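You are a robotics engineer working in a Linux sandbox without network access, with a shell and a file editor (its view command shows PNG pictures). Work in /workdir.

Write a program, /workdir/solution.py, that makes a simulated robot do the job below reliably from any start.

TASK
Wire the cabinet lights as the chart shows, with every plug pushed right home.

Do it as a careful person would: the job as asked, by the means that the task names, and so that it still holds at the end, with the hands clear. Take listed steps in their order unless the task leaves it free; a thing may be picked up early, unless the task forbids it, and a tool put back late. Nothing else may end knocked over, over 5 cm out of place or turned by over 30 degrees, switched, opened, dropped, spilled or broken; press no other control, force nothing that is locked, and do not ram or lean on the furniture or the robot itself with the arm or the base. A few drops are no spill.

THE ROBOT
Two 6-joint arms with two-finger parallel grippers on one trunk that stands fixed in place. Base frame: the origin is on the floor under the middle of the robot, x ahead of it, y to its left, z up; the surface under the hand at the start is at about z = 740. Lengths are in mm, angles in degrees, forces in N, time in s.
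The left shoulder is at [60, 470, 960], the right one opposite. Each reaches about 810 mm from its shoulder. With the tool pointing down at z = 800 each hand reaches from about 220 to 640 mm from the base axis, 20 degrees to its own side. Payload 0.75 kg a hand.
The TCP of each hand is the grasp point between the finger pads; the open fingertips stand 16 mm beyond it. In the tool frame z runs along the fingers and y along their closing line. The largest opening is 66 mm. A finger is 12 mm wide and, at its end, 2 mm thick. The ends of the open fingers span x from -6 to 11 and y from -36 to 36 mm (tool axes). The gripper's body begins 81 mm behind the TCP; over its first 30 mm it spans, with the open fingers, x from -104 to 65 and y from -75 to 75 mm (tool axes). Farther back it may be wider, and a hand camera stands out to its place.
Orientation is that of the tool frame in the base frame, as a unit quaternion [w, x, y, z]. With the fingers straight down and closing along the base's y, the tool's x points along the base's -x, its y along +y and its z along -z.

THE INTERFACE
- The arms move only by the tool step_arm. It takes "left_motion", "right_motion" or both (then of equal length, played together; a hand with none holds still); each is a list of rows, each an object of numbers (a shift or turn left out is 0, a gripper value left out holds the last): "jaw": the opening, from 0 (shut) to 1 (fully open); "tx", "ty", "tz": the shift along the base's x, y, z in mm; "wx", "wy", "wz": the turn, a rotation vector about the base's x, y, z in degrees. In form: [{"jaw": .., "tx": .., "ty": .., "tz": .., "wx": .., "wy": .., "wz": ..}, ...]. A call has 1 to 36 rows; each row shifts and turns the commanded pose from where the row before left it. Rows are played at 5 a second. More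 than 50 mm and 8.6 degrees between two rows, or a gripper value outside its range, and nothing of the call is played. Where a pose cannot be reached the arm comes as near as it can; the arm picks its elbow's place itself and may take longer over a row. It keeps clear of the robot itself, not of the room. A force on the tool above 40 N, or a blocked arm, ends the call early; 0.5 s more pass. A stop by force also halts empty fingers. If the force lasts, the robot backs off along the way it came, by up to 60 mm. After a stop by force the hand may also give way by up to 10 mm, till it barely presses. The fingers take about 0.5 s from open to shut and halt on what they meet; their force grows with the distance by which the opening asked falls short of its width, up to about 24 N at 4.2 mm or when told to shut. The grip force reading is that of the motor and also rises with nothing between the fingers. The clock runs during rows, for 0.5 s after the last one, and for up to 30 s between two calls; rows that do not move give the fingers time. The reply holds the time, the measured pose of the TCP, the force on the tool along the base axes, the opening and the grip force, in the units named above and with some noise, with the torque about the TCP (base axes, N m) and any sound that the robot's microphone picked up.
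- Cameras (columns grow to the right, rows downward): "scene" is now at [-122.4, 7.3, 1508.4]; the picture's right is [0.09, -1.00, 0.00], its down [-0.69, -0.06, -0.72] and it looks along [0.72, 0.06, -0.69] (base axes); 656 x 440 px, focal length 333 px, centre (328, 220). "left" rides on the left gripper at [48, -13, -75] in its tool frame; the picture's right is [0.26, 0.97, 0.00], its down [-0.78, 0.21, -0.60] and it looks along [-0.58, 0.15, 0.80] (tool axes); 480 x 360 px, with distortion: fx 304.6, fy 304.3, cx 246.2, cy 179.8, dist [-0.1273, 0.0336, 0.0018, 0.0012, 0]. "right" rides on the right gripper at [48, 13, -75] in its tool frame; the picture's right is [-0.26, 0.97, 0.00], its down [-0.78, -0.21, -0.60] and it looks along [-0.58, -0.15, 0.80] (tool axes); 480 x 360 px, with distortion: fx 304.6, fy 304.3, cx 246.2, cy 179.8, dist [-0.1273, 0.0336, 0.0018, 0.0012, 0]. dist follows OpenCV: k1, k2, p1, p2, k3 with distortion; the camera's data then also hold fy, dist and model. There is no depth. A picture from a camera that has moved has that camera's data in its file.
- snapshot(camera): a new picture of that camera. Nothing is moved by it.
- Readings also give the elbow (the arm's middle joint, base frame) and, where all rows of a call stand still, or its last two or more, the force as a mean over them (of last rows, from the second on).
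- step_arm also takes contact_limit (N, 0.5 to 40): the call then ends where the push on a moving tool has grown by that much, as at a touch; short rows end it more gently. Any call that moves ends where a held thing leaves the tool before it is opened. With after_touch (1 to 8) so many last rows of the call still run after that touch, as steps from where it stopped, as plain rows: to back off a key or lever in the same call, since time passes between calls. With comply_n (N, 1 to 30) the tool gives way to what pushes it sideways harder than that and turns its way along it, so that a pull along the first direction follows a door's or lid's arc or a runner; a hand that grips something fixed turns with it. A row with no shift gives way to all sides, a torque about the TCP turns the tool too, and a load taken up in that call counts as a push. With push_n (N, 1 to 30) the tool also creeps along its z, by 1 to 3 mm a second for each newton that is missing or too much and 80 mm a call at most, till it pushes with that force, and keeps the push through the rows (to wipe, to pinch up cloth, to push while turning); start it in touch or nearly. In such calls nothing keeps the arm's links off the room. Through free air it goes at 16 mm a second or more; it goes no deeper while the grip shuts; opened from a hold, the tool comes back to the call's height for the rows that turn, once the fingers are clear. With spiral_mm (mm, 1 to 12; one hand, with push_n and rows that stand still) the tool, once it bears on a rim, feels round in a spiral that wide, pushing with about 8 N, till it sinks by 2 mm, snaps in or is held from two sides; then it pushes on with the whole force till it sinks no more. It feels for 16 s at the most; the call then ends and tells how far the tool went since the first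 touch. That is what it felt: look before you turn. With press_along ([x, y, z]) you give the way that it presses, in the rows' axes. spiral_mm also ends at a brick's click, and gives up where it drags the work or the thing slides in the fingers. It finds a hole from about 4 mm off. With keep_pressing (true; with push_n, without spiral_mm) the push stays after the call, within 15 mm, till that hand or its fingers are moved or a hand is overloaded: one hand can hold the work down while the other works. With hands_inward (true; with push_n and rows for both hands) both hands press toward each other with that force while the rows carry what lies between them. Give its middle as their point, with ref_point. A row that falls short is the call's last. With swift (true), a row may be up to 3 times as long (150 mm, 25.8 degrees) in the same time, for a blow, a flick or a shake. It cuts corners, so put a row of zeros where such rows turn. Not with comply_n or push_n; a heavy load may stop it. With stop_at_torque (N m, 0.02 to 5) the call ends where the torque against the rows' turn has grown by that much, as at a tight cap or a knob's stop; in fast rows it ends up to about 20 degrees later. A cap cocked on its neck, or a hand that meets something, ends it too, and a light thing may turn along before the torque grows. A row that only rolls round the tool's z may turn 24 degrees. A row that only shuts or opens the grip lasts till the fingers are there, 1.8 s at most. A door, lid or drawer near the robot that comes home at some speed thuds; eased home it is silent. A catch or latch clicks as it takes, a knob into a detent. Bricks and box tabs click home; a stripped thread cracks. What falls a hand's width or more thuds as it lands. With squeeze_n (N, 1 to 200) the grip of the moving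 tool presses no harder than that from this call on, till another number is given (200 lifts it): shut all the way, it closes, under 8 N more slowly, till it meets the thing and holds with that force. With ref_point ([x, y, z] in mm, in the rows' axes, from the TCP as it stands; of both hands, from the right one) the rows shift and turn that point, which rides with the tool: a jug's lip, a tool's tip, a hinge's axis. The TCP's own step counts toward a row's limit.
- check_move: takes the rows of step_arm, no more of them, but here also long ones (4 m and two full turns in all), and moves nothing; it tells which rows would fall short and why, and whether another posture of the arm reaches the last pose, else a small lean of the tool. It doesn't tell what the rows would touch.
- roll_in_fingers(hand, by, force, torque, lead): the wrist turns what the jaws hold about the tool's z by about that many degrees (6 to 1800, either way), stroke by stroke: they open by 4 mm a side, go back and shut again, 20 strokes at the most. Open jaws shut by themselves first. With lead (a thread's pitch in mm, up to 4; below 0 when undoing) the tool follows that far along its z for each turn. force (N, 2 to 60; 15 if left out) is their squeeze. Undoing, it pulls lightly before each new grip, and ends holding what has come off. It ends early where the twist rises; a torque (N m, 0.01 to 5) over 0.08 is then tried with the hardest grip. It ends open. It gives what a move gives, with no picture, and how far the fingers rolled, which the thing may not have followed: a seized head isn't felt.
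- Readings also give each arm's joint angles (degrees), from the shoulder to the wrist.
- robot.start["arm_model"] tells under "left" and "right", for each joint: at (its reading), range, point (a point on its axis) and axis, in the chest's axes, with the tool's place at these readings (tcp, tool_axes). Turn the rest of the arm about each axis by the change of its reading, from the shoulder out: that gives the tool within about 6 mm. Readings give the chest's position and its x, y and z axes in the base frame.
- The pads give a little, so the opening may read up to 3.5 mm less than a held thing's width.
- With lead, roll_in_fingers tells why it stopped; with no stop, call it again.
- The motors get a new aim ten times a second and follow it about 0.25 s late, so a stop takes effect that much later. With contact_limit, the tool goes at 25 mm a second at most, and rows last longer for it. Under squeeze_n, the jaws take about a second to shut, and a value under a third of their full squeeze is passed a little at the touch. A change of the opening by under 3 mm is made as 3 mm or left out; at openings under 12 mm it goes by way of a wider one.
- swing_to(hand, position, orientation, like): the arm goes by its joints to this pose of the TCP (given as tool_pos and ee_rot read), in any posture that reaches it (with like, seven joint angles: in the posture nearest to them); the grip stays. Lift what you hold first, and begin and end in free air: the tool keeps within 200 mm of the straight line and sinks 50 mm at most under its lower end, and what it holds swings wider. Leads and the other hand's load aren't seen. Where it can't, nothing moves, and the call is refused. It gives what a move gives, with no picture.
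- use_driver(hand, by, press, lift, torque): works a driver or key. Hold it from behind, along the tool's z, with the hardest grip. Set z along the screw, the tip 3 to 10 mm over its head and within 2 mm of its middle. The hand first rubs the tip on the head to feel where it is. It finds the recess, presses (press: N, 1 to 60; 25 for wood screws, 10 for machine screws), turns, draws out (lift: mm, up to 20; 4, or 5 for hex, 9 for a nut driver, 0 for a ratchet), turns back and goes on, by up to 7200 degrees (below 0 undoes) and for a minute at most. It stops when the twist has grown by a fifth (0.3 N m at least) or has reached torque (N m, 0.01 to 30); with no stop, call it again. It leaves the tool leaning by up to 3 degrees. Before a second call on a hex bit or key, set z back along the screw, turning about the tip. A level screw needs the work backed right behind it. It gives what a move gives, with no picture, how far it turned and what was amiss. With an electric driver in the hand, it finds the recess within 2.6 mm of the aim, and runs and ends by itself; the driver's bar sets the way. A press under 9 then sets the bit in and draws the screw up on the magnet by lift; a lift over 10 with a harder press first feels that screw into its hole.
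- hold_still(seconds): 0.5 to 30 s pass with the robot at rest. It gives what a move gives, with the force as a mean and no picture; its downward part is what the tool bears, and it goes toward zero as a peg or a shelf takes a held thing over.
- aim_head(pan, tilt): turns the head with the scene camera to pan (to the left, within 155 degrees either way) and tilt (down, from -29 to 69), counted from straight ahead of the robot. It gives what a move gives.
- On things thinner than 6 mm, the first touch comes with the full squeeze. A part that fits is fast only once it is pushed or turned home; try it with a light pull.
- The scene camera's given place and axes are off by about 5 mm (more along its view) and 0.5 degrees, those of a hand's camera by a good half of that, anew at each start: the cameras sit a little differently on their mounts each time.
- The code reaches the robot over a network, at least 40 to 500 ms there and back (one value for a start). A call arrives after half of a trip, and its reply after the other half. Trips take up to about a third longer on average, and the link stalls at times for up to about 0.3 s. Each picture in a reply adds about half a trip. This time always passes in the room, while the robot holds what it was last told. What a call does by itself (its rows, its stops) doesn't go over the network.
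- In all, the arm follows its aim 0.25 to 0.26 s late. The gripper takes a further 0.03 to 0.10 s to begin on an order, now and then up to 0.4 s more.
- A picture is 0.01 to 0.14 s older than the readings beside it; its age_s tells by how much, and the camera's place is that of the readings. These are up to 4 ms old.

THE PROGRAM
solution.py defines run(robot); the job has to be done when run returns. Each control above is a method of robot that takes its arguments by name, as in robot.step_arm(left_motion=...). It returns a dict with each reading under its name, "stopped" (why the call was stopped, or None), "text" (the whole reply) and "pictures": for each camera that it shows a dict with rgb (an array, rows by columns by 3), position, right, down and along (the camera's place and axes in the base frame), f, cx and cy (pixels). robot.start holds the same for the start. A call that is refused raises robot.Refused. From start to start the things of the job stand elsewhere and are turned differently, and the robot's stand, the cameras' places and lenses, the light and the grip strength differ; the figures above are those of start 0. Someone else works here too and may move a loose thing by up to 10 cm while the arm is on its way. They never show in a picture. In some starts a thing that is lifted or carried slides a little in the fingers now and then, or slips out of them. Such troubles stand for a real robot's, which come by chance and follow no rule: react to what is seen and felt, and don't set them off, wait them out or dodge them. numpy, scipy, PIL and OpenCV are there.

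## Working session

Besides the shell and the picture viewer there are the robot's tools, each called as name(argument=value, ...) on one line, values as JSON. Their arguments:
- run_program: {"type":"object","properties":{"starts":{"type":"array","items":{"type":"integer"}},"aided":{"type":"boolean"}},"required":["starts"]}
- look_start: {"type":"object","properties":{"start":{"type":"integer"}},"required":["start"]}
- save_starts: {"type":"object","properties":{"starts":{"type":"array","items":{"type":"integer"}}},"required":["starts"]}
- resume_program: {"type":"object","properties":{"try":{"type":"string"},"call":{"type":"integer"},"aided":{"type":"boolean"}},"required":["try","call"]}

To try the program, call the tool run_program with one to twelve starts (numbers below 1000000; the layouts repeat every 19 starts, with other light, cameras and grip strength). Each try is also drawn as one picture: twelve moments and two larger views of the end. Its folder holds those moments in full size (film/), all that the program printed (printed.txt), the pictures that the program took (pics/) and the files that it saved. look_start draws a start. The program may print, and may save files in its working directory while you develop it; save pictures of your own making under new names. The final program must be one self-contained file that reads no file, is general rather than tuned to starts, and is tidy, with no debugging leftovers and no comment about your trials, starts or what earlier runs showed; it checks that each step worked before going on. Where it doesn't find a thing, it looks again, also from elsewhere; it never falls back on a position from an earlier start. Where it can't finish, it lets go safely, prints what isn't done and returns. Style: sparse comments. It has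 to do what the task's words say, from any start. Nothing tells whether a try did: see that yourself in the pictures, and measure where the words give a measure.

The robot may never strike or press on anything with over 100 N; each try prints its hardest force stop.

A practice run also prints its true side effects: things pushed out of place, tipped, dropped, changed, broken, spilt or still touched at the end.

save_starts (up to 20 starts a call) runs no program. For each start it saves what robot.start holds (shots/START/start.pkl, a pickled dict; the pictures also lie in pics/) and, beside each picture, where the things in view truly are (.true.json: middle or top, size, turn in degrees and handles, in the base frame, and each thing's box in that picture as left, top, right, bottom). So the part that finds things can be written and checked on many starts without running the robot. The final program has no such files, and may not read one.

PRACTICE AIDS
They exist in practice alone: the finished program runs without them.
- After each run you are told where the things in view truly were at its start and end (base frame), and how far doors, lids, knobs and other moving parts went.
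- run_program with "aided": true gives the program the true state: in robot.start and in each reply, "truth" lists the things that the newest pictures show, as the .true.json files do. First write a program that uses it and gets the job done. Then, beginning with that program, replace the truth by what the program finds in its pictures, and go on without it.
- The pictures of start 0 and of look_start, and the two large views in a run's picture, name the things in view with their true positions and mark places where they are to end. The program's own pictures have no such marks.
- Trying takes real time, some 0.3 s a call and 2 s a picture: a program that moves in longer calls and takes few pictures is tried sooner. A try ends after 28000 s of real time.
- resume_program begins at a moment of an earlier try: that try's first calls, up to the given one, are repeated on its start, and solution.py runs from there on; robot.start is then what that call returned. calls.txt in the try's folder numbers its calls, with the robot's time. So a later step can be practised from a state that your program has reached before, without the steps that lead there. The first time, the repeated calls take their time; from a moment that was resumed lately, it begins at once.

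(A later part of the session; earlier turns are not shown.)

```bash
cd /workdir && cat devhook.py && cat tr.sh && cat build.sh && ls runs | tail -30
```

```text
import pickle,sys,time
np.set_printoptions(precision=1,suppress=True,linewidth=220)
_T=open('trace.txt','w')
_S={'n':0,'t':0,'truth':None,'all':{}}
def _tr(*a): print(f"[{_S['n']} {_S['t']:.0f}]",*a,file=_T,flush=True)
class _Log:
    def __init__(s, r):
        s._r = r; s.start = r.start; s.Refused = r.Refused; s._f = open('log.pkl', 'wb')
        pickle.dump(('start', {}, r.start), s._f)
    def __getattr__(s, name):
        def call(**k):
            o = getattr(s._r, name)(**k);_S['n']+=1;_S['t']=o.get('time_s',_S['t'])
            pickle.dump((name, k, o), s._f); s._f.flush()
            if name=='snapshot' and o.get('truth'): _S['truth']=o['truth']
            if name=='step_arm':
                x=[l for l in o['text'].split('\n') if not l.startswith(('left','right','chest','head ','time','stops so'))]
                h='left' if 'left_motion' in k else 'right'
                if 'push_n' in k: _tr('   press',h,k['push_n'],o[h+'_tool_pos'],o.get(h+'_mean force'),*x)
                elif x: _tr('   !!',h,*x)
            return o
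        return call
def _wrap(cls,name,after):
    f=getattr(cls,name)
    def g(s,*a,**k):
        try: r=f(s,*a,**k)
        except Trouble as e: _tr(name,'TROUBLE',e);raise
        after(s,r,*a,**k);return r
    setattr(cls,name,g)
def _p(P): return f'{P[:3,3]} h{heading(P):.0f} d{dip(P):.0f}'
def _true(kind,P):
    T=_S['truth']
    if not T or 'org' not in _S: return ''
    c=carry(P,(PINS[kind][1]/2-5,0,0));L=[(np.array(t['centre'])-_S['org'],t) for t in T if t['name']==kind+' plug']
    if not L: return ''
    q,t=min(L,key=lambda q:np.linalg.norm(q[0]-c))
    return f"| err {c-q} true d{90-t['tilt']}"
_V=open('views.pkl','wb')
def _keep(tag,kind,what,view):
    pickle.dump((_S['n'],tag,kind,what,view.camera,np.packbits(view.clear>0.5)),_V);_V.flush()
_fp=find_plugs
def find_plugs(view,kind,level):
    P=_fp(view,kind,level);_tr('plugs',level,*[f'{_p(p.pose)} {p.share:.2f} {len(p.cable)} {[j for j,q in enumerate(P) if q is not p and joins(p,q)]};' for p in P])
    _keep('find',kind,(level,[tuple(p) for p in P]),view);return P
_fit=fit_plug
def fit_plug(view,kind,guess,doubt,reach,hops=0,roll=0.0):
    r=_fit(view,kind,guess,doubt,reach,hops,roll)
    who=sys._getframe(1).f_code.co_name
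    if who in ('measure','fit'):
        _tr('      fit',offset(guess,r[0]),f'{r[1]:.2f}');_keep(who,kind,(guess,r[0],r[1]),view)
    return r
_me=measure
def measure(view,kind,guess,doubt):
    r=_me(view,kind,guess,doubt);_tr('  measure',_p(r),_true(kind,r));return r
_fx=Arm.fix
def _fix(s,v,wide=False):
    p=s.pose;r=_fx(s,v,wide);_tr('      fix',s.side,'wide'*wide,r,offset(p,s.pose));_keep('fix',s.side,r,v);return r
Arm.fix=_fix
_wrap(Arm,'settle',lambda s,r,g,*a,**k:_tr('      settle',offset(g,s.pose)))
_wrap(Job,'find',lambda s,r,*a:_tr('FIND',a,_p(r[0]),r[1]))
_wrap(Job,'depth_in',lambda s,r,v,so:(_tr('depth',so,r),_keep('depth',so,r,v)))
_wrap(Job,'grasp',lambda s,r,arm,kind,*a:_tr('grasp',arm.side,r,arm.opening,'p%.0f'%np.degrees(np.arcsin(s.grip.held[2,0])),'share %.2f'%s.grip.share,s.grip.held[:3,3],_p(s.grip.pose),_true(kind,s.grip.pose)))
_wrap(Grip,'look',lambda s,r,*a,**k:_tr('    look',r,'%.2f'%s.share,'held',s.held[:3,3],'tip',carry(s.pose,pin_tip(s.kind)),f'h{heading(s.pose):.0f} d{dip(s.pose):.0f}',_true(s.kind,s.pose)))
_wrap(Grip,'touches_face',lambda s,r,*a:_tr('  TOUCH scale %.3f'%s.scale,carry(s.pose,pin_tip(s.kind))))
for _n in ('carry_over','hold_panel','enter','set_down','regain_sight','let_go','follow_panel','secure','inspect','overlook'):
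    _wrap(Job,_n,lambda s,r,*a,_n=_n,**k:_n=='overlook' or _tr(_n,'done'))
_wrap(Job,'push_home',lambda s,r,so:_tr('HOME' if so in s.home else 'NOT HOME',so))
_wrap(Job,'connect',lambda s,r,*a:None)
_run=run
def run(robot):
    t=robot.start.get('truth');t0=time.time()
    if t:
        b=[x for x in t if x['name']=='light panel'][0]['centre'];_S['org']=np.array([b[0]-63,b[1]+10,758.])
    _run(_Log(robot))
    _tr('END real',round(time.time()-t0),'cpu',round(time.process_time()))
#!/bin/bash
# tr.sh run from to [level]
awk -v a=$2 -v b=$3 '{n=substr($1,2)+0} n>=a && n<=b' /workdir/runs/$1/trace.txt | grep -v "^\[[0-9 ]*\] \{${4:-7}\}" | cut -c1-${5:-210}
#!/bin/bash
cd /workdir; cat src/[a-e]_*.py > core.py; cat core.py "$@" > solution.py
002_start0
003_start0
003_start9
004_start0
005_start0
006_start0
007_start0
007_start9
008_start0
009_start0
009_start17
009_start24
009_start3
009_start33
009_start9
010_start0
011_start0
012_start38
012_start41
012_start42
012_start44
012_start47
012_start51
012_start52
012_start55
```

```bash
cd /workdir && cat src/a_geometry.py src/d_find.py
```

```text
"""Wire the cabinet lights: carry each plug over the boxes and push it home in its socket.

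All planning is done in the panel frame: x points into the sockets from the boxes' front faces,
y runs along the row of boxes to the left, z is up from the panel. Lengths in mm, angles in degrees.
"""
from collections import namedtuple

import cv2
import numpy as np
from scipy.spatial.transform import Rotation

# name: middle, width, colour
BOXES = {
    "driver": (280, 130, (135, 150, 170)),
    "switch": (155, 70, (30, 80, 190)),
    "lamp A": (60, 70, (170, 175, 185)),
    "splitter": (-75, 140, (215, 120, 45)),
    "lamp B": (-210, 70, (170, 175, 185)),
    "lamp C": (-310, 70, (170, 175, 185)),
}
SOCKETS = {
    "driver OUT": 250, "switch IN": 172, "switch OUT": 138, "splitter IN": -24,
    "lamp A": 60, "splitter A": -58, "splitter B": -92, "lamp B": -210, "splitter C": -126, "lamp C": -310,
}
CHART = [
    ("black", "driver OUT", "switch IN"),
    ("black", "switch OUT", "splitter IN"),
    ("white", "lamp A", "splitter A"),
    ("white", "splitter B", "lamp B"),
    ("white", "splitter C", "lamp C"),
]
SOCKET_KIND = {name: kind for kind, *names in CHART for name in names}
BOX_DEPTH, BOX_HEIGHT, SOCKET_Z = 71.7, 24.6, 12.0
PANEL_X, PANEL_Y, PANEL_Z, TABLE_Z = (-135, 260), (-372, 352), 758.0, -18.0
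PINS = {"black": (3.175, 30.0), "white": (1.75, 14.0)}
BODY_LENGTH, BODY_WIDTH, BOOT_LENGTH, CABLE_LENGTH = 26.0, 13.0, 10.0, 300.0
X, Y, Z = np.eye(3)


class Trouble(Exception):
    """A step that could not be done."""


def unit(v):
    return v / np.maximum(np.linalg.norm(v, axis=-1, keepdims=True), 1e-9)


def turn(vector):
    return Rotation.from_rotvec(vector, degrees=True).as_matrix()


def pose(position=(0, 0, 0), rotation=np.eye(3)):
    matrix = np.eye(4)
    matrix[:3, :3], matrix[:3, 3] = rotation, position
    return matrix


def inverse(matrix):
    return pose(-matrix[:3, :3].T @ matrix[:3, 3], matrix[:3, :3].T)


def carry(matrix, points):
    return np.asarray(points, float) @ matrix[:3, :3].T + matrix[:3, 3]


def nudged(matrix, step):
    """The pose shifted by step[:3] and turned about its own origin by step[3:], both in the outer axes."""
    return pose(matrix[:3, 3] + step[:3], turn(step[3:]) @ matrix[:3, :3])


def offset(start, end):
    twist = Rotation.from_matrix(end[:3, :3] @ start[:3, :3].T).as_rotvec(degrees=True)
    return np.r_[end[:3, 3] - start[:3, 3], twist]


def hand_pose(position, pitch=0.0, yaw=0.0):
    """Fingers down, then leaning forward by pitch, then turned by yaw."""
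    return pose(position, turn(yaw * Z) @ turn(-pitch * Y) @ np.diag([-1.0, 1.0, -1.0]))


def heading(matrix):
    return np.degrees(np.arctan2(matrix[1, 0], matrix[0, 0]))


Plug = namedtuple("Plug", "kind pose share cable")
SHADE_RANGE = {"black": (0.5, 1.15), "white": (0.0, 0.7)}

PLUG_TOP = [(x, y, BODY_WIDTH / 2) for x in range(-10, 11) for y in (-3, 0, 3)]


def ground(x, y):
    """The height of what a plug would lie on."""
    on_panel = (x > PANEL_X[0]) & (x < PANEL_X[1]) & (y > PANEL_Y[0]) & (y < PANEL_Y[1])
    height = np.where(on_panel, 0.0, TABLE_Z)
    for middle, width, _ in BOXES.values():
        height = np.where((x > 0) & (x < BOX_DEPTH) & (abs(y - middle) < width / 2), BOX_HEIGHT, height)
    return height


def panel_colour(view):
    xs = np.r_[np.arange(PANEL_X[0], -20, 3), np.arange(BOX_DEPTH + 20, PANEL_X[1], 3)]
    image, seen = view.flatten(xs, np.arange(*PANEL_Y, 3), 0.0)
    if seen.sum() < 100:
        raise Trouble("the panel is not in view")
    return np.median(image[seen], axis=0)


def lead_coloured(kind, ratio):
    """Whether colours, given as ratios to the panel's, could be those of such a lead."""
    red, green, blue = np.moveaxis(ratio, -1, 0)
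    neutral = (red > 0.9 * green) & (red < 1.3 * green) & (blue > 0.85 * green) & (blue < 1.25 * green)
    return neutral & (green < 0.6 if kind == "black" else (red > 0.95) & (red > 1.025 * green))


class Level:
    """A level of the view as a map in mm, on which leads of one colour stand out bright."""

    def __init__(self, view, kind, z):
        self.kind, self.xs, self.ys = kind, np.arange(-220.0, 285), np.arange(-430.0, 430)
        image, self.seen = view.flatten(self.xs, self.ys, z)
        ratio = np.where(self.seen[..., None], image / panel_colour(view), 1.0).astype(np.float32)
        ratio = cv2.GaussianBlur(ratio, (0, 0), 0.8)
        self.shade = (np.log(ratio + 0.08) @ PLUG_TINT[kind]).astype(np.float32)
        self.coloured = cv2.blur(lead_coloured(kind, ratio).astype(np.float32), (3, 3))

    def at(self, image, points):
        return sample(image, (points - [self.xs[0], self.ys[0]])[..., ::-1])

    def likely_plugs(self):
        """Places and headings where the map looks like a plug's body with its boot, best first."""
        shade, responses = np.clip(self.shade, *SHADE_RANGE[self.kind]), []
        yaws, (u, v) = np.arange(0, 360, 10), np.mgrid[-32:33, -32:33]
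        for angle in np.radians(yaws):
            x, y = u * np.cos(angle) + v * np.sin(angle), abs(v * np.cos(angle) - u * np.sin(angle))
            inside = (abs(x) < 13) & (y < 6.5) | (x < 0) & (x > -27) & (y < 3.5)
            around = (abs(x) < 24) & (y < 15) & ((y > 9) | (x > 16))
            responses.append(cv2.filter2D(shade, -1, inside / inside.sum() - around / around.sum()))
        best = np.max(responses, axis=0) * cv2.blur(self.coloured, (9, 9))
        rows, columns = np.nonzero((best == cv2.dilate(best, np.ones((15, 15)))) & (best > 0.08))
        turns = yaws[np.array(responses)[:, rows, columns].argmax(0)]
        return np.column_stack([self.xs[rows], self.ys[columns], turns])[np.argsort(-best[rows, columns])]

    def ridge(self, points, angles):
        along = np.stack([np.cos(angles), np.sin(angles)], -1)
        across = along[..., ::-1] * [-1, 1]
        middle, left, right = (sum(self.at(self.shade, points + side * across + step * along) for step in (-2, 0, 2)) / 3
                               for side in (0, 5, -5))
        contrast = np.clip(np.minimum(middle - left, middle - right) / 0.3, 0, 1)
        return contrast * (0.3 + 0.7 * self.at(self.coloured, points))

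    def follow(self, plug):
        """The likeliest course of the plug's cable, in steps of 4 mm, up to where it is lost."""
        points = carry(plug, [(-BODY_LENGTH / 2 - BOOT_LENGTH + 2, side, 0) for side in range(-3, 4)])[:, :2]
        angles, scores = np.full(len(points), np.radians(heading(plug) + 180)), np.zeros(len(points))
        paths, bends = points[:, None], np.linspace(-0.3, 0.3, 7)
        best, best_score = paths[0, :0], 0.0
        for _ in range(int(CABLE_LENGTH / 4) + 3):
            angles = (angles[:, None] + bends).ravel()
            parents = np.repeat(np.arange(len(points)), len(bends))
            points = points[parents] + 4 * np.column_stack([np.cos(angles), np.sin(angles)])
            scores = (scores[:, None] - 3 * bends ** 2).ravel() + self.ridge(points, angles) - 0.25
            order = np.argsort(-scores)
            cells = np.rint(np.c_[points / 1.5, angles / 0.15])[order]
            keep = order[np.sort(np.unique(cells, axis=0, return_index=True)[1])[:150]]
            paths = np.concatenate([paths[parents[keep]], points[keep, None]], 1)
            points, angles, scores = points[keep], angles[keep], scores[keep]
            if scores[0] > best_score:
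                best, best_score = paths[0], scores[0]
            if scores[0] < best_score - 3:
                break
        return best


def behind_box(view, points):
    ray = points[:, None] + unit(view.camera[:3, 3] - points)[:, None] * np.array([-1.0, 4, 10, 20])[:, None]
    return ((ground(ray[..., 0], ray[..., 1]) == BOX_HEIGHT) & (ray[..., 2] < BOX_HEIGHT - 5)).any(1)


def fit_plug(view, kind, guess, doubt, reach, hops=0, roll=0.0):
    """Fit a plug that may be off the guess by this much along and about its own axes; each hop tries other turns."""
    free, to_camera = np.flatnonzero(doubt), inverse(view.camera)
    spread, rolled = np.array(doubt, float)[free], turn(roll * X)

    def place(values):
        step = np.eye(6)[:, free] @ values
        return to_camera @ guess @ pose(step[:3], turn(step[3:]) @ rolled)

    def outline_at(placed):
        outline = plug_outline(kind, placed)
        return subset(outline, ~behind_box(view, carry(view.camera @ placed, outline.point)))

    def merit(fit):
        return fit.share * min(1.0, fit.support / 25) - 0.015 * ((fit.values / spread) ** 2).sum()

    prior = np.diag(spread ** 2)
    best = fit_outline(view, outline_at, place, prior, reach)
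    turns = [size * spread * (free == axis) for axis in (3, 4, 5) if doubt[axis] > 3
             for size in ((-1.5, -0.7, 0.7, 1.5) if axis == 4 else (-1, 1))]
    for _ in range(hops):
        rival = max((fit_outline(view, outline_at, place, prior, reach, best.values + step) for step in turns), key=merit)
        if merit(rival) < merit(best) + 0.01:
            break
        best = rival
    return view.camera @ place(best.values) @ pose(rotation=rolled.T), best.share * min(1.0, best.support / 25)


def along_ray(view, plug, scale):
    eye = view.camera[:3, 3]
    return pose(eye + scale * (plug[:3, 3] - eye), plug[:3, :3])


def ray_scale(view, plug, z):
    """The factor on the plug's distance from the camera that puts it at height z."""
    return (view.camera[2, 3] - z) / (view.camera[2, 3] - plug[2, 3])


def colour_ratios(view, points):
    pixels = view.project(points)
    return sample(view.rgb, pixels) * view.shows(pixels)[:, None] / panel_colour(view)


def body_coloured(view, kind, plug):
    return lead_coloured(kind, colour_ratios(view, carry(plug, PLUG_TOP))).mean() > 0.6


def plug_coloured(view, kind, plug):
    """Whether body and boot have the lead's colour all over, and a black plug's pin is bright."""
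    top = colour_ratios(view, carry(plug, PLUG_TOP))
    boot = colour_ratios(view, carry(plug, [(x, y, 2) for x in range(-24, -16) for y in (-1, 0, 1)]))
    pin = colour_ratios(view, carry(plug, [(x, 0, 1) for x in range(22, 40)]))
    if kind == "black":
        return min(lead_coloured(kind, top).mean(), lead_coloured(kind, boot).mean(), (pin[:, 1] > 0.65).mean()) > 0.6
    unlettered = np.percentile(top[:, 1], 8) > 0.7 * np.percentile(top[:, 1], 80)
    return unlettered and lead_coloured(kind, top).mean() > 0.7 and np.median(boot[:, 0]) > 0.9


def sunk(plug):
    """Whether the plug would lie inside a box."""
    x, y, z = carry(plug, [(x, y, 0) for x in (-10, 0, 10) for y in (-3, 3)]).T
    return (z < ground(x, y) - 9).any()


def fit_loose(view, kind, x, y, z, yaw):
    """The plug, flat or tilted, that best fits at about this place and heading."""
    fits = [fit_plug(view, kind, pose((x, y, z), turn((yaw + swing) * Z)), (10, 10, 0, 0, 0, 10), 5)
            for swing in (0, -12, 12)]
    flat, share = max(fits, key=lambda fit: fit[1])
    if 0.35 < share < 0.8:
        tilted = fit_plug(view, kind, flat, (10, 10, 8, 10, 16, 8), 4, hops=2)
        if tilted[1] > share + 0.12:
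            return tilted
    return flat, share


def find_plugs(view, kind, level):
    """The plugs of this colour that lie on this level, each with the course of its cable."""
    spots, cables, found = Level(view, kind, level + 8).likely_plugs(), Level(view, kind, level + 4), []
    on_level = np.any([ground(spots[:, 0] + step, spots[:, 1]) == level for step in (-20, 0, 20)], axis=0)
    for x, y, yaw in spots[on_level][:12]:
        for about in (0, 180):
            plug, share = fit_loose(view, kind, x, y, level + BODY_WIDTH / 2, yaw + about)
            if share > 0.5 and not sunk(plug) and plug_coloured(view, kind, plug):
                flat = along_ray(view, plug, ray_scale(view, plug, level + BODY_WIDTH / 2))
                found.append(Plug(kind, plug, share, cables.follow(flat)))
    return distinct([plug for plug in found if len(plug.cable) >= 3])


def distinct(found):
    """Of plugs found at one place, the one seen best, with the longest cable seen there."""
    plugs = []
    for plug in sorted(found, key=lambda plug: -plug.share - 0.02 * min(len(plug.cable), 10)):
        if all(distance(plug.pose, other.pose) > 24 for other in plugs):
            alike = [other.cable for other in found if distance(plug.pose, other.pose) < 8 and other.pose[:3, 0] @ plug.pose[:3, 0] > 0.9]
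            plugs.append(plug._replace(cable=max(alike, key=len)))
    return plugs


def distance(first, second):
    return np.linalg.norm(first[:2, 3] - second[:2, 3])


def dip(plug):
    """How far the pin points below the level."""
    return -np.degrees(np.arcsin(plug[2, 0]))


def joins(plug, other):
    """Whether the plug's cable runs into the other plug's boot."""
    boot = carry(other.pose, (-BODY_LENGTH / 2 - BOOT_LENGTH - 8, 0, 0))[:2]
    return len(plug.cable) > 50 and np.linalg.norm(plug.cable[50:] - boot, axis=1).min() < 7
```

```bash
cd /workdir && for s in 38 41 42 44 47 52 55; do echo == $s; grep -E "FIND|TROUBLE|HOME|set_down|END" runs/012_start$s/trace.txt | cut -c1-150 | head -24; done
```

```text
== 38
[9 18] FIND ('black', ['driver OUT', 'switch IN'], None) [211.6 319.9   6.5] h-0 d0 switch IN
[54 83] HOME switch IN
[57 90] FIND ('black', ['driver OUT'], 'switch IN') [212.3 175.1   6.5] h-0 d0 driver OUT
[102 152] HOME driver OUT
[105 160] FIND ('black', ['switch OUT', 'splitter IN'], None) [160.6 221.5   6.5] h-32 d0 splitter IN
[154 220] HOME splitter IN
[157 226] FIND ('black', ['switch OUT'], 'splitter IN') [ 94.9 125.6  12.4] h-26 d9 switch OUT
[198 279] HOME switch OUT
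[201 287] FIND ('white', ['lamp A', 'splitter A'], None) [210.9  29.4   6.5] h0 d0 splitter A
[239 333] HOME splitter A
[242 338] FIND ('white', ['lamp A'], 'splitter A') [180.3 -71.6   6.5] h-22 d0 lamp A
[298 423] NOT HOME lamp A
[324 466] HOME lamp A
[327 472] FIND ('white', ['splitter B', 'lamp B'], None) [ 209.7 -194.9    6.5] h-0 d0 splitter B
[391 540] HOME splitter B
[394 546] FIND ('white', ['lamp B'], 'splitter B') [186.1 -90.3   6.5] h15 d0 lamp B
[449 637] NOT HOME lamp B
[471 672] HOME lamp B
[480 702] FIND ('white', ['splitter C', 'lamp C'], None) [ 209.8 -260.2    6.5] h1 d0 lamp C
[536 781] NOT HOME lamp C
[559 818] HOME lamp C
[562 825] FIND ('white', ['splitter C'], 'lamp C') [ 162.7 -354.9    6.5] h-32 d0 splitter C
[579 849] set_down done
[581 851] FIND ('white', ['splitter C'], 'lamp C') [ 169.3 -333.6    6.5] h-32 d0 splitter C
== 41
[9 21] FIND ('black', ['driver OUT', 'switch IN'], None) [210.3 319.3   6.5] h-0 d0 switch IN
[51 93] HOME switch IN
[54 101] FIND ('black', ['driver OUT'], 'switch IN') [206.  176.3  12.3] h-4 d14 driver OUT
[120 222] NOT HOME driver OUT
[144 271] HOME driver OUT
[147 279] FIND ('black', ['switch OUT', 'splitter IN'], None) [173.  215.7   6.5] h-27 d0 splitter IN
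[199 358] HOME splitter IN
[202 364] FIND ('black', ['switch OUT'], 'splitter IN') [ 94.4 132.9  13.9] h-20 d19 switch OUT
[254 454] HOME switch OUT
[257 461] FIND ('white', ['lamp A', 'splitter A'], None) [209.7 -49.8   6.5] h-1 d-0 lamp A
[331 567] HOME lamp A
[334 573] FIND ('white', ['splitter A'], 'lamp A') [174.3  64.6   6.5] h13 d0 splitter A
[411 695] HOME splitter A
[414 700] FIND ('white', ['splitter B', 'lamp B'], None) [ 212.  -195.6    6.5] h6 d-0 splitter B
[472 821] NOT HOME splitter B
[491 859] HOME splitter B
[494 866] FIND ('white', ['lamp B'], 'splitter B') [163.2 -84.9   6.5] h27 d0 lamp B
[547 960] HOME lamp B
[556 988] FIND ('white', ['splitter C', 'lamp C'], None) [ 207.4 -260.8    6.5] h0 d-0 lamp C
[596 1056] HOME lamp C
[599 1064] FIND ('white', ['splitter C'], 'lamp C') [ 165.8 -352.9    6.5] h-29 d0 splitter C
[618 1096] set_down done
[620 1099] FIND ('white', ['splitter C'], 'lamp C') [ 174.4 -330.1    6.5] h-29 d0 splitter C
[746 1323] NOT HOME splitter C
== 42
[9 19] FIND ('black', ['driver OUT', 'switch IN'], None) [208.8 319.    6.5] h-0 d-0 switch IN
[55 83] HOME switch IN
[58 90] FIND ('black', ['driver OUT'], 'switch IN') [210.2 175.    6.5] h0 d-0 driver OUT
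[105 165] NOT HOME driver OUT
[130 210] HOME driver OUT
[135 227] FIND ('black', ['switch OUT', 'splitter IN'], None) [ 89.  126.   29.5] h-16 d30 switch OUT
[137 232] grasp TROUBLE the plug is not where it was
[137 232] connect TROUBLE the plug is not where it was
[151 283] FIND ('black', ['switch OUT', 'splitter IN'], None) [139.6 220.6  11.2] h-36 d7 switch OUT
[160 295] grasp TROUBLE the fingers do not hold the plug
[160 295] connect TROUBLE the fingers do not hold the plug
[168 311] FIND ('black', ['switch OUT', 'splitter IN'], None) [141.6 221.2   6.5] h-39 d-0 splitter IN
[212 370] HOME splitter IN
[215 377] FIND ('black', ['switch OUT'], 'splitter IN') [ 96.7 131.   13.6] h1 d18 switch OUT
[259 436] HOME switch OUT
[262 444] FIND ('white', ['lamp A', 'splitter A'], None) [209.5 -50.4   6.5] h-0 d-0 lamp A
[303 498] HOME lamp A
[306 505] FIND ('white', ['splitter A'], 'lamp A') [167.3  66.7   6.5] h18 d-0 splitter A
[364 574] HOME splitter A
[367 582] FIND ('white', ['splitter B', 'lamp B'], None) [ 209.6 -195.1    6.5] h-1 d-0 splitter B
[465 695] HOME splitter B
[468 701] FIND ('white', ['lamp B'], 'splitter B') [178.3 -90.5   6.5] h16 d-0 lamp B
[481 722] set_down done
[483 725] FIND ('white', ['lamp B'], 'splitter B') [ 92.9 -60.3   6.5] h62 d0 lamp B
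== 44
[9 17] FIND ('black', ['driver OUT', 'switch IN'], None) [210.8 319.5   6.5] h-0 d0 switch IN
[51 72] HOME switch IN
[54 79] FIND ('black', ['driver OUT'], 'switch IN') [212.  175.1   6.5] h-1 d0 driver OUT
[103 146] HOME driver OUT
[108 164] FIND ('black', ['switch OUT', 'splitter IN'], None) [ 95.2 139.9  13.4] h-17 d18 switch OUT
[169 239] HOME switch OUT
[172 246] FIND ('black', ['splitter IN'], 'switch OUT') [143.2 222.5   6.5] h-39 d0 splitter IN
[229 307] HOME splitter IN
[234 318] FIND ('white', ['lamp A', 'splitter A'], None) [ 208.2 -194.6    6.5] h-0 d0 lamp A
[253 341] regain_sight TROUBLE the socket is not to be seen
[253 341] carry_over TROUBLE the socket is not to be seen
[253 341] connect TROUBLE the socket is not to be seen
[259 352] set_down done
[262 355] FIND ('white', ['lamp A', 'splitter A'], None) [ 210.7 -191.2    6.5] h-14 d-0 lamp A
[278 375] regain_sight TROUBLE the socket is not to be seen
[278 375] carry_over TROUBLE the socket is not to be seen
[278 375] connect TROUBLE the socket is not to be seen
[284 385] set_down done
[287 389] FIND ('white', ['lamp A', 'splitter A'], None) [ 208.5 -192.2    6.5] h-22 d-0 lamp A
[306 412] regain_sight TROUBLE the socket is not to be seen
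[306 412] carry_over TROUBLE the socket is not to be seen
[306 412] connect TROUBLE the socket is not to be seen
[312 422] set_down done
[315 426] FIND ('white', ['lamp A', 'splitter A'], None) [ 208.2 -192.3    6.5] h-28 d-0 lamp A
== 47
[9 18] FIND ('black', ['driver OUT', 'switch IN'], None) [211.8 319.6   6.5] h-0 d-0 switch IN
[50 70] HOME switch IN
[53 77] FIND ('black', ['driver OUT'], 'switch IN') [174.8 215.1  10.7] h-14 d12 driver OUT
[105 155] HOME driver OUT
[108 163] FIND ('black', ['switch OUT', 'splitter IN'], None) [210.7 174.3   6.5] h-1 d-0 splitter IN
[150 213] HOME splitter IN
[153 219] FIND ('black', ['switch OUT'], 'splitter IN') [151.4  65.8   6.5] h-13 d-0 switch OUT
[198 278] HOME switch OUT
[205 306] FIND ('white', ['lamp A', 'splitter A'], None) [209.2  29.6   6.5] h0 d-0 splitter A
[217 326] set_down done
[219 328] FIND ('white', ['lamp A', 'splitter A'], None) [113.7   7.1   6.5] h-59 d0 lamp A
[257 374] HOME lamp A
[262 392] FIND ('white', ['splitter A'], 'lamp A') [127.4 -29.1   6.5] h-44 d-0 splitter A
[341 467] HOME splitter A
[344 475] FIND ('white', ['splitter B', 'lamp B'], None) [ 209.7 -194.9    6.5] h-0 d-0 splitter B
[390 530] HOME splitter B
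[393 536] FIND ('white', ['lamp B'], 'splitter B') [172.2 -89.3   6.5] h18 d-0 lamp B
[444 601] HOME lamp B
[453 629] FIND ('white', ['splitter C', 'lamp C'], None) [ 211.1 -260.     6.5] h0 d-0 lamp C
[506 694] HOME lamp C
[509 701] FIND ('white', ['splitter C'], 'lamp C') [ 166.5 -355.7    6.5] h-32 d-0 splitter C
[528 727] set_down done
[530 730] FIND ('white', ['splitter C'], 'lamp C') [ 172.3 -334.3    6.5] h-35 d-0 splitter C
[579 796] NOT HOME splitter C
== 52
[9 20] FIND ('black', ['driver OUT', 'switch IN'], None) [209.4 318.9   6.5] h-0 d-0 switch IN
[11 28] grasp TROUBLE the plug is not where it was
[11 28] connect TROUBLE the plug is not where it was
[21 59] FIND ('black', ['driver OUT', 'switch IN'], None) [100.  328.9   2.9] h-169 d-10 switch IN
[23 70] grasp TROUBLE the plug is not where it was
[23 70] connect TROUBLE the plug is not where it was
[33 107] FIND ('black', ['driver OUT', 'switch IN'], None) [212.2 239.5   9.1] h-3 d6 driver OUT
[71 175] HOME driver OUT
[112 334] find TROUBLE no loose black plug is to be seen
[112 334] connect TROUBLE no loose black plug is to be seen
[114 343] FIND ('black', ['switch IN'], 'driver OUT') [137.2 326.2   8.5] h43 d5 switch IN
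[116 351] grasp TROUBLE the plug is not where it was
[116 351] connect TROUBLE the plug is not where it was
[136 419] FIND ('black', ['switch IN'], 'driver OUT') [211.6 174.5   4.4] h-0 d-3 switch IN
[177 491] HOME switch IN
[180 499] FIND ('black', ['switch OUT', 'splitter IN'], None) [ 94.9 148.3  11.8] h-20 d18 switch OUT
[222 570] HOME switch OUT
[227 586] FIND ('black', ['splitter IN'], 'switch OUT') [135.2 320.4  12.7] h48 d11 splitter IN
[229 593] grasp TROUBLE the plug is not where it was
[229 593] connect TROUBLE the plug is not where it was
[263 706] FIND ('black', ['splitter IN'], 'switch OUT') [-100.2  184.     4.2] h146 d15 splitter IN
[265 716] grasp TROUBLE the plug is not where it was
[265 716] connect TROUBLE the plug is not where it was
[271 733] FIND ('black', ['splitter IN'], 'switch OUT') [-71.2 157.5   6.5] h131 d-0 splitter IN
== 55
[9 20] FIND ('black', ['driver OUT', 'switch IN'], None) [210.3 319.3   6.5] h-0 d0 switch IN
[11 26] grasp TROUBLE the plug is not where it was
[11 26] connect TROUBLE the plug is not where it was
[21 53] FIND ('black', ['driver OUT', 'switch IN'], None) [209.9 242.3   6.5] h0 d0 driver OUT
[65 125] HOME driver OUT
[106 278] find TROUBLE no loose black plug is to be seen
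[106 278] connect TROUBLE no loose black plug is to be seen
[108 286] FIND ('black', ['switch IN'], 'driver OUT') [209.8 175.5   6.5] h-0 d0 switch IN
[150 357] HOME switch IN
[153 365] FIND ('black', ['switch OUT', 'splitter IN'], None) [ 94.8 151.9  13.3] h-16 d19 switch OUT
[203 440] HOME switch OUT
[208 456] FIND ('black', ['splitter IN'], 'switch OUT') [137.9 333.5   6.5] h46 d0 splitter IN
[247 522] HOME splitter IN
[250 530] FIND ('white', ['lamp A', 'splitter A'], None) [210.6 -50.7   6.5] h-0 d0 lamp A
[299 608] HOME lamp A
[302 616] FIND ('white', ['splitter A'], 'lamp A') [167.3  66.5   6.5] h17 d0 splitter A
[343 681] HOME splitter A
[350 710] FIND ('white', ['splitter B', 'lamp B'], None) [ 207.  -116.     6.5] h0 d0 lamp B
[366 741] set_down done
[368 744] FIND ('white', ['splitter B', 'lamp B'], None) [ 155.1 -103.9    6.5] h-21 d0 splitter B
[412 816] HOME splitter B
[417 837] FIND ('white', ['lamp B'], 'splitter B') [ 160.7 -192.8    6.5] h-34 d0 lamp B
[433 867] set_down done
[435 870] FIND ('white', ['lamp B'], 'splitter B') [ 119.5 -161.6    6.5] h-64 d0 lamp B
```

```bash
cd /workdir && ./tr.sh 012_start38 0 10 5 300; ./tr.sh 012_start38 53 58 5 300; echo; ./tr.sh 012_start55 0 22 9 250; echo;  ./tr.sh 012_start55 64 108 5 250 | grep -v "plugs 24.6$" | grep -v "plugs -18.0$" | head -40
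```

```text
[9 18] plugs 0.0 [211.9 240.    6.5] h-1 d0 0.95 79 [1, 2]; [211.6 319.9   6.5] h-0 d0 0.93 79 [0]; [117.9 331.9   2.8] h-175 d-9 0.50 28 [];
[9 18] FIND ('black', ['driver OUT', 'switch IN'], None) [211.6 319.9   6.5] h-0 d0 switch IN
[54 83] HOME switch IN
[57 90] plugs 0.0 [212.3 175.1   6.5] h-0 d0 0.94 62 []; [175.  215.7   6.5] h-18 d0 0.63 42 [];
[57 90] FIND ('black', ['driver OUT'], 'switch IN') [212.3 175.1   6.5] h-0 d0 driver OUT

[4 10]       fix right  False [0. 0. 0. 0. 0. 0.]
[4 10]       fix right wide True [-4.1 18.7 -0.6  2.7 -0.5 -1.3]
[7 17]       fix left  False [0. 0. 0. 0. 0. 0.]
[7 17]       fix left wide True [-2.3 12.8 -1.2  1.5  1.3  1.8]
[9 20]       fix left  True [-0.9  0.9  0.1 -0.1 -0.2  0. ]
[9 20] plugs 0.0 [210.3 319.3   6.5] h-0 d0 0.92 79 [1]; [210.1 239.7   6.7] h-1 d1 0.84 79 [0];
[9 20] FIND ('black', ['driver OUT', 'switch IN'], None) [210.3 319.3   6.5] h-0 d0 switch IN
[11 26]       fix left  False [0. 0. 0. 0. 0. 0.]
[11 26]       fit [ 3.3  2.1 -2.2  0.   0.  -0.2] 0.44
[11 26]       fit [ 2.8  1.9 -1.2  2.4  0.2 -0.1] 0.47
[11 26] grasp TROUBLE the plug is not where it was
[11 26] connect TROUBLE the plug is not where it was
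[13 30] let_go done
[15 33]       fix left  True [-0.5  0.1  0.1  0.1  0.1  0.1]
[15 33] plugs 0.0 [209.8 240.2   8. ] h-0 d0 0.89 79 [1]; [210.9 319.5   6.5] h-0 d0 0.88 79 [0];
[15 33] plugs 24.6
[15 33] plugs -18.0
[17 41] plugs 0.0 [209.7 321.7   6.5] h-0 d-0 0.94 30 []; [210.1  99.1   6.5] h-1 d0 0.93 12 []; [209.9 242.3   6.5] h0 d0 0.92 21 [];
[17 41] plugs 24.6
[17 41] plugs -18.0
[19 48]       fix left  True [ 1.4  0.5 -0.1  0.4  0.3 -0. ]
[19 48] plugs 0.0 [204.4 319.   11.8] h3 d7 0.92 79 [1]; [210.2 240.2   5.1] h-0 d1 0.90 79 [0];
[19 48] plugs 24.6
[19 48] plugs -18.0
[21 53]       fix left  True [-0.1 -0.2  0.1  0.1  0.1 -0.1]
[21 53] plugs 0.0
[21 53] FIND ('black', ['driver OUT', 'switch IN'], None) [209.9 242.3   6.5] h0 d0 driver OUT

[65 125] HOME driver OUT
[68 133] plugs 0.0 [211.  174.9   6.5] h-1 d0 0.88 69 []; [137.5 332.8   6.5] h43 d0 0.65 79 [0];
[70 141] plugs 0.0 [137.9 334.3   6.5] h44 d-0 0.62 25 [];
[72 150] plugs 0.0 [208.3 175.9   7. ] h-0 d2 0.88 30 []; [136.6 332.8   6.5] h44 d0 0.73 79 [2]; [-12.3 249.9   6.5] h-2 d0 0.59 79 [1];
[74 158] plugs 0.0 [129.3 329.8  14.9] h39 d13 0.88 79 [1]; [-11.7 250.    6.5] h-2 d0 0.60 79 [];
[76 166] plugs 0.0 [134.8 332.8  11.6] h42 d9 0.73 60 [];
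[78 172] plugs 0.0 [211.4  98.2   6.5] h-1 d0 0.89 13 []; [138.6 334.5   6.5] h43 d0 0.63 16 [];
[80 180] plugs 0.0 [136.5 333.1   6.5] h43 d0 0.72 29 []; [-12.4 249.7  11. ] h-2 d7 0.68 26 [];
[82 188] plugs 0.0 [136.6 333.3   6.5] h42 d0 0.83 68 [1]; [-11.5 248.7   6.5] h-2 d0 0.51 10 [];
[84 194] plugs 0.0 [211.1  94.7   5.7] h-1 d7 0.86 46 []; [210.3 174.2   6.5] h-0 d0 0.85 79 [0];
[86 202] plugs 0.0 [211.6  96.    4.4] h-0 d-0 0.86 22 []; [136.6 334.    6.5] h43 d-0 0.77 28 []; [209.7 175.6   6.5] h0 d-0 0.76 30 [];
[86 202] plugs -18.0 [144.3 345.1  -5.3] h43 d-2 0.82 31 [];
[88 211] plugs 0.0 [208.4 174.2   6.5] h0 d0 0.88 79 [1]; [208.5  95.2   6.5] h-1 d0 0.85 77 [];
[90 219] plugs 0.0 [135.6 330.8   6.5] h42 d0 0.89 67 []; [-11.4 252.7   6.5] h-0 d0 0.64 79 [0];
[92 229] plugs 0.0 [137.4 333.4   6.5] h43 d0 0.69 40 [];
[94 236] plugs 0.0 [137.7 334.5   6.5] h43 d-0 0.68 61 [];
[96 244] plugs 0.0 [136.8 333.4   6.5] h43 d0 0.72 27 [];
[98 250] plugs 0.0 [136.7 333.6   6.5] h43 d0 0.89 68 [];
[100 257] plugs 0.0 [210.3  93.9   6.5] h-0 d0 0.84 61 [];
[102 264] plugs 0.0 [211.2  95.6   6.5] h0 d-0 0.84 79 []; [192.2  21.8   4.1] h178 d-27 0.66 7 [];
[104 273] plugs 0.0
[106 278] plugs 0.0
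[106 278] find TROUBLE no loose black plug is to be seen
[106 278] connect TROUBLE no loose black plug is to be seen
[106 278] let_go done
[108 286] plugs 0.0 [209.8 175.5   6.5] h-0 d0 0.86 61 []; [136.8 332.5   6.5] h43 d0 0.63 42 [];
[108 286] FIND ('black', ['switch IN'], 'driver OUT') [209.8 175.5   6.5] h-0 d0 switch IN
```

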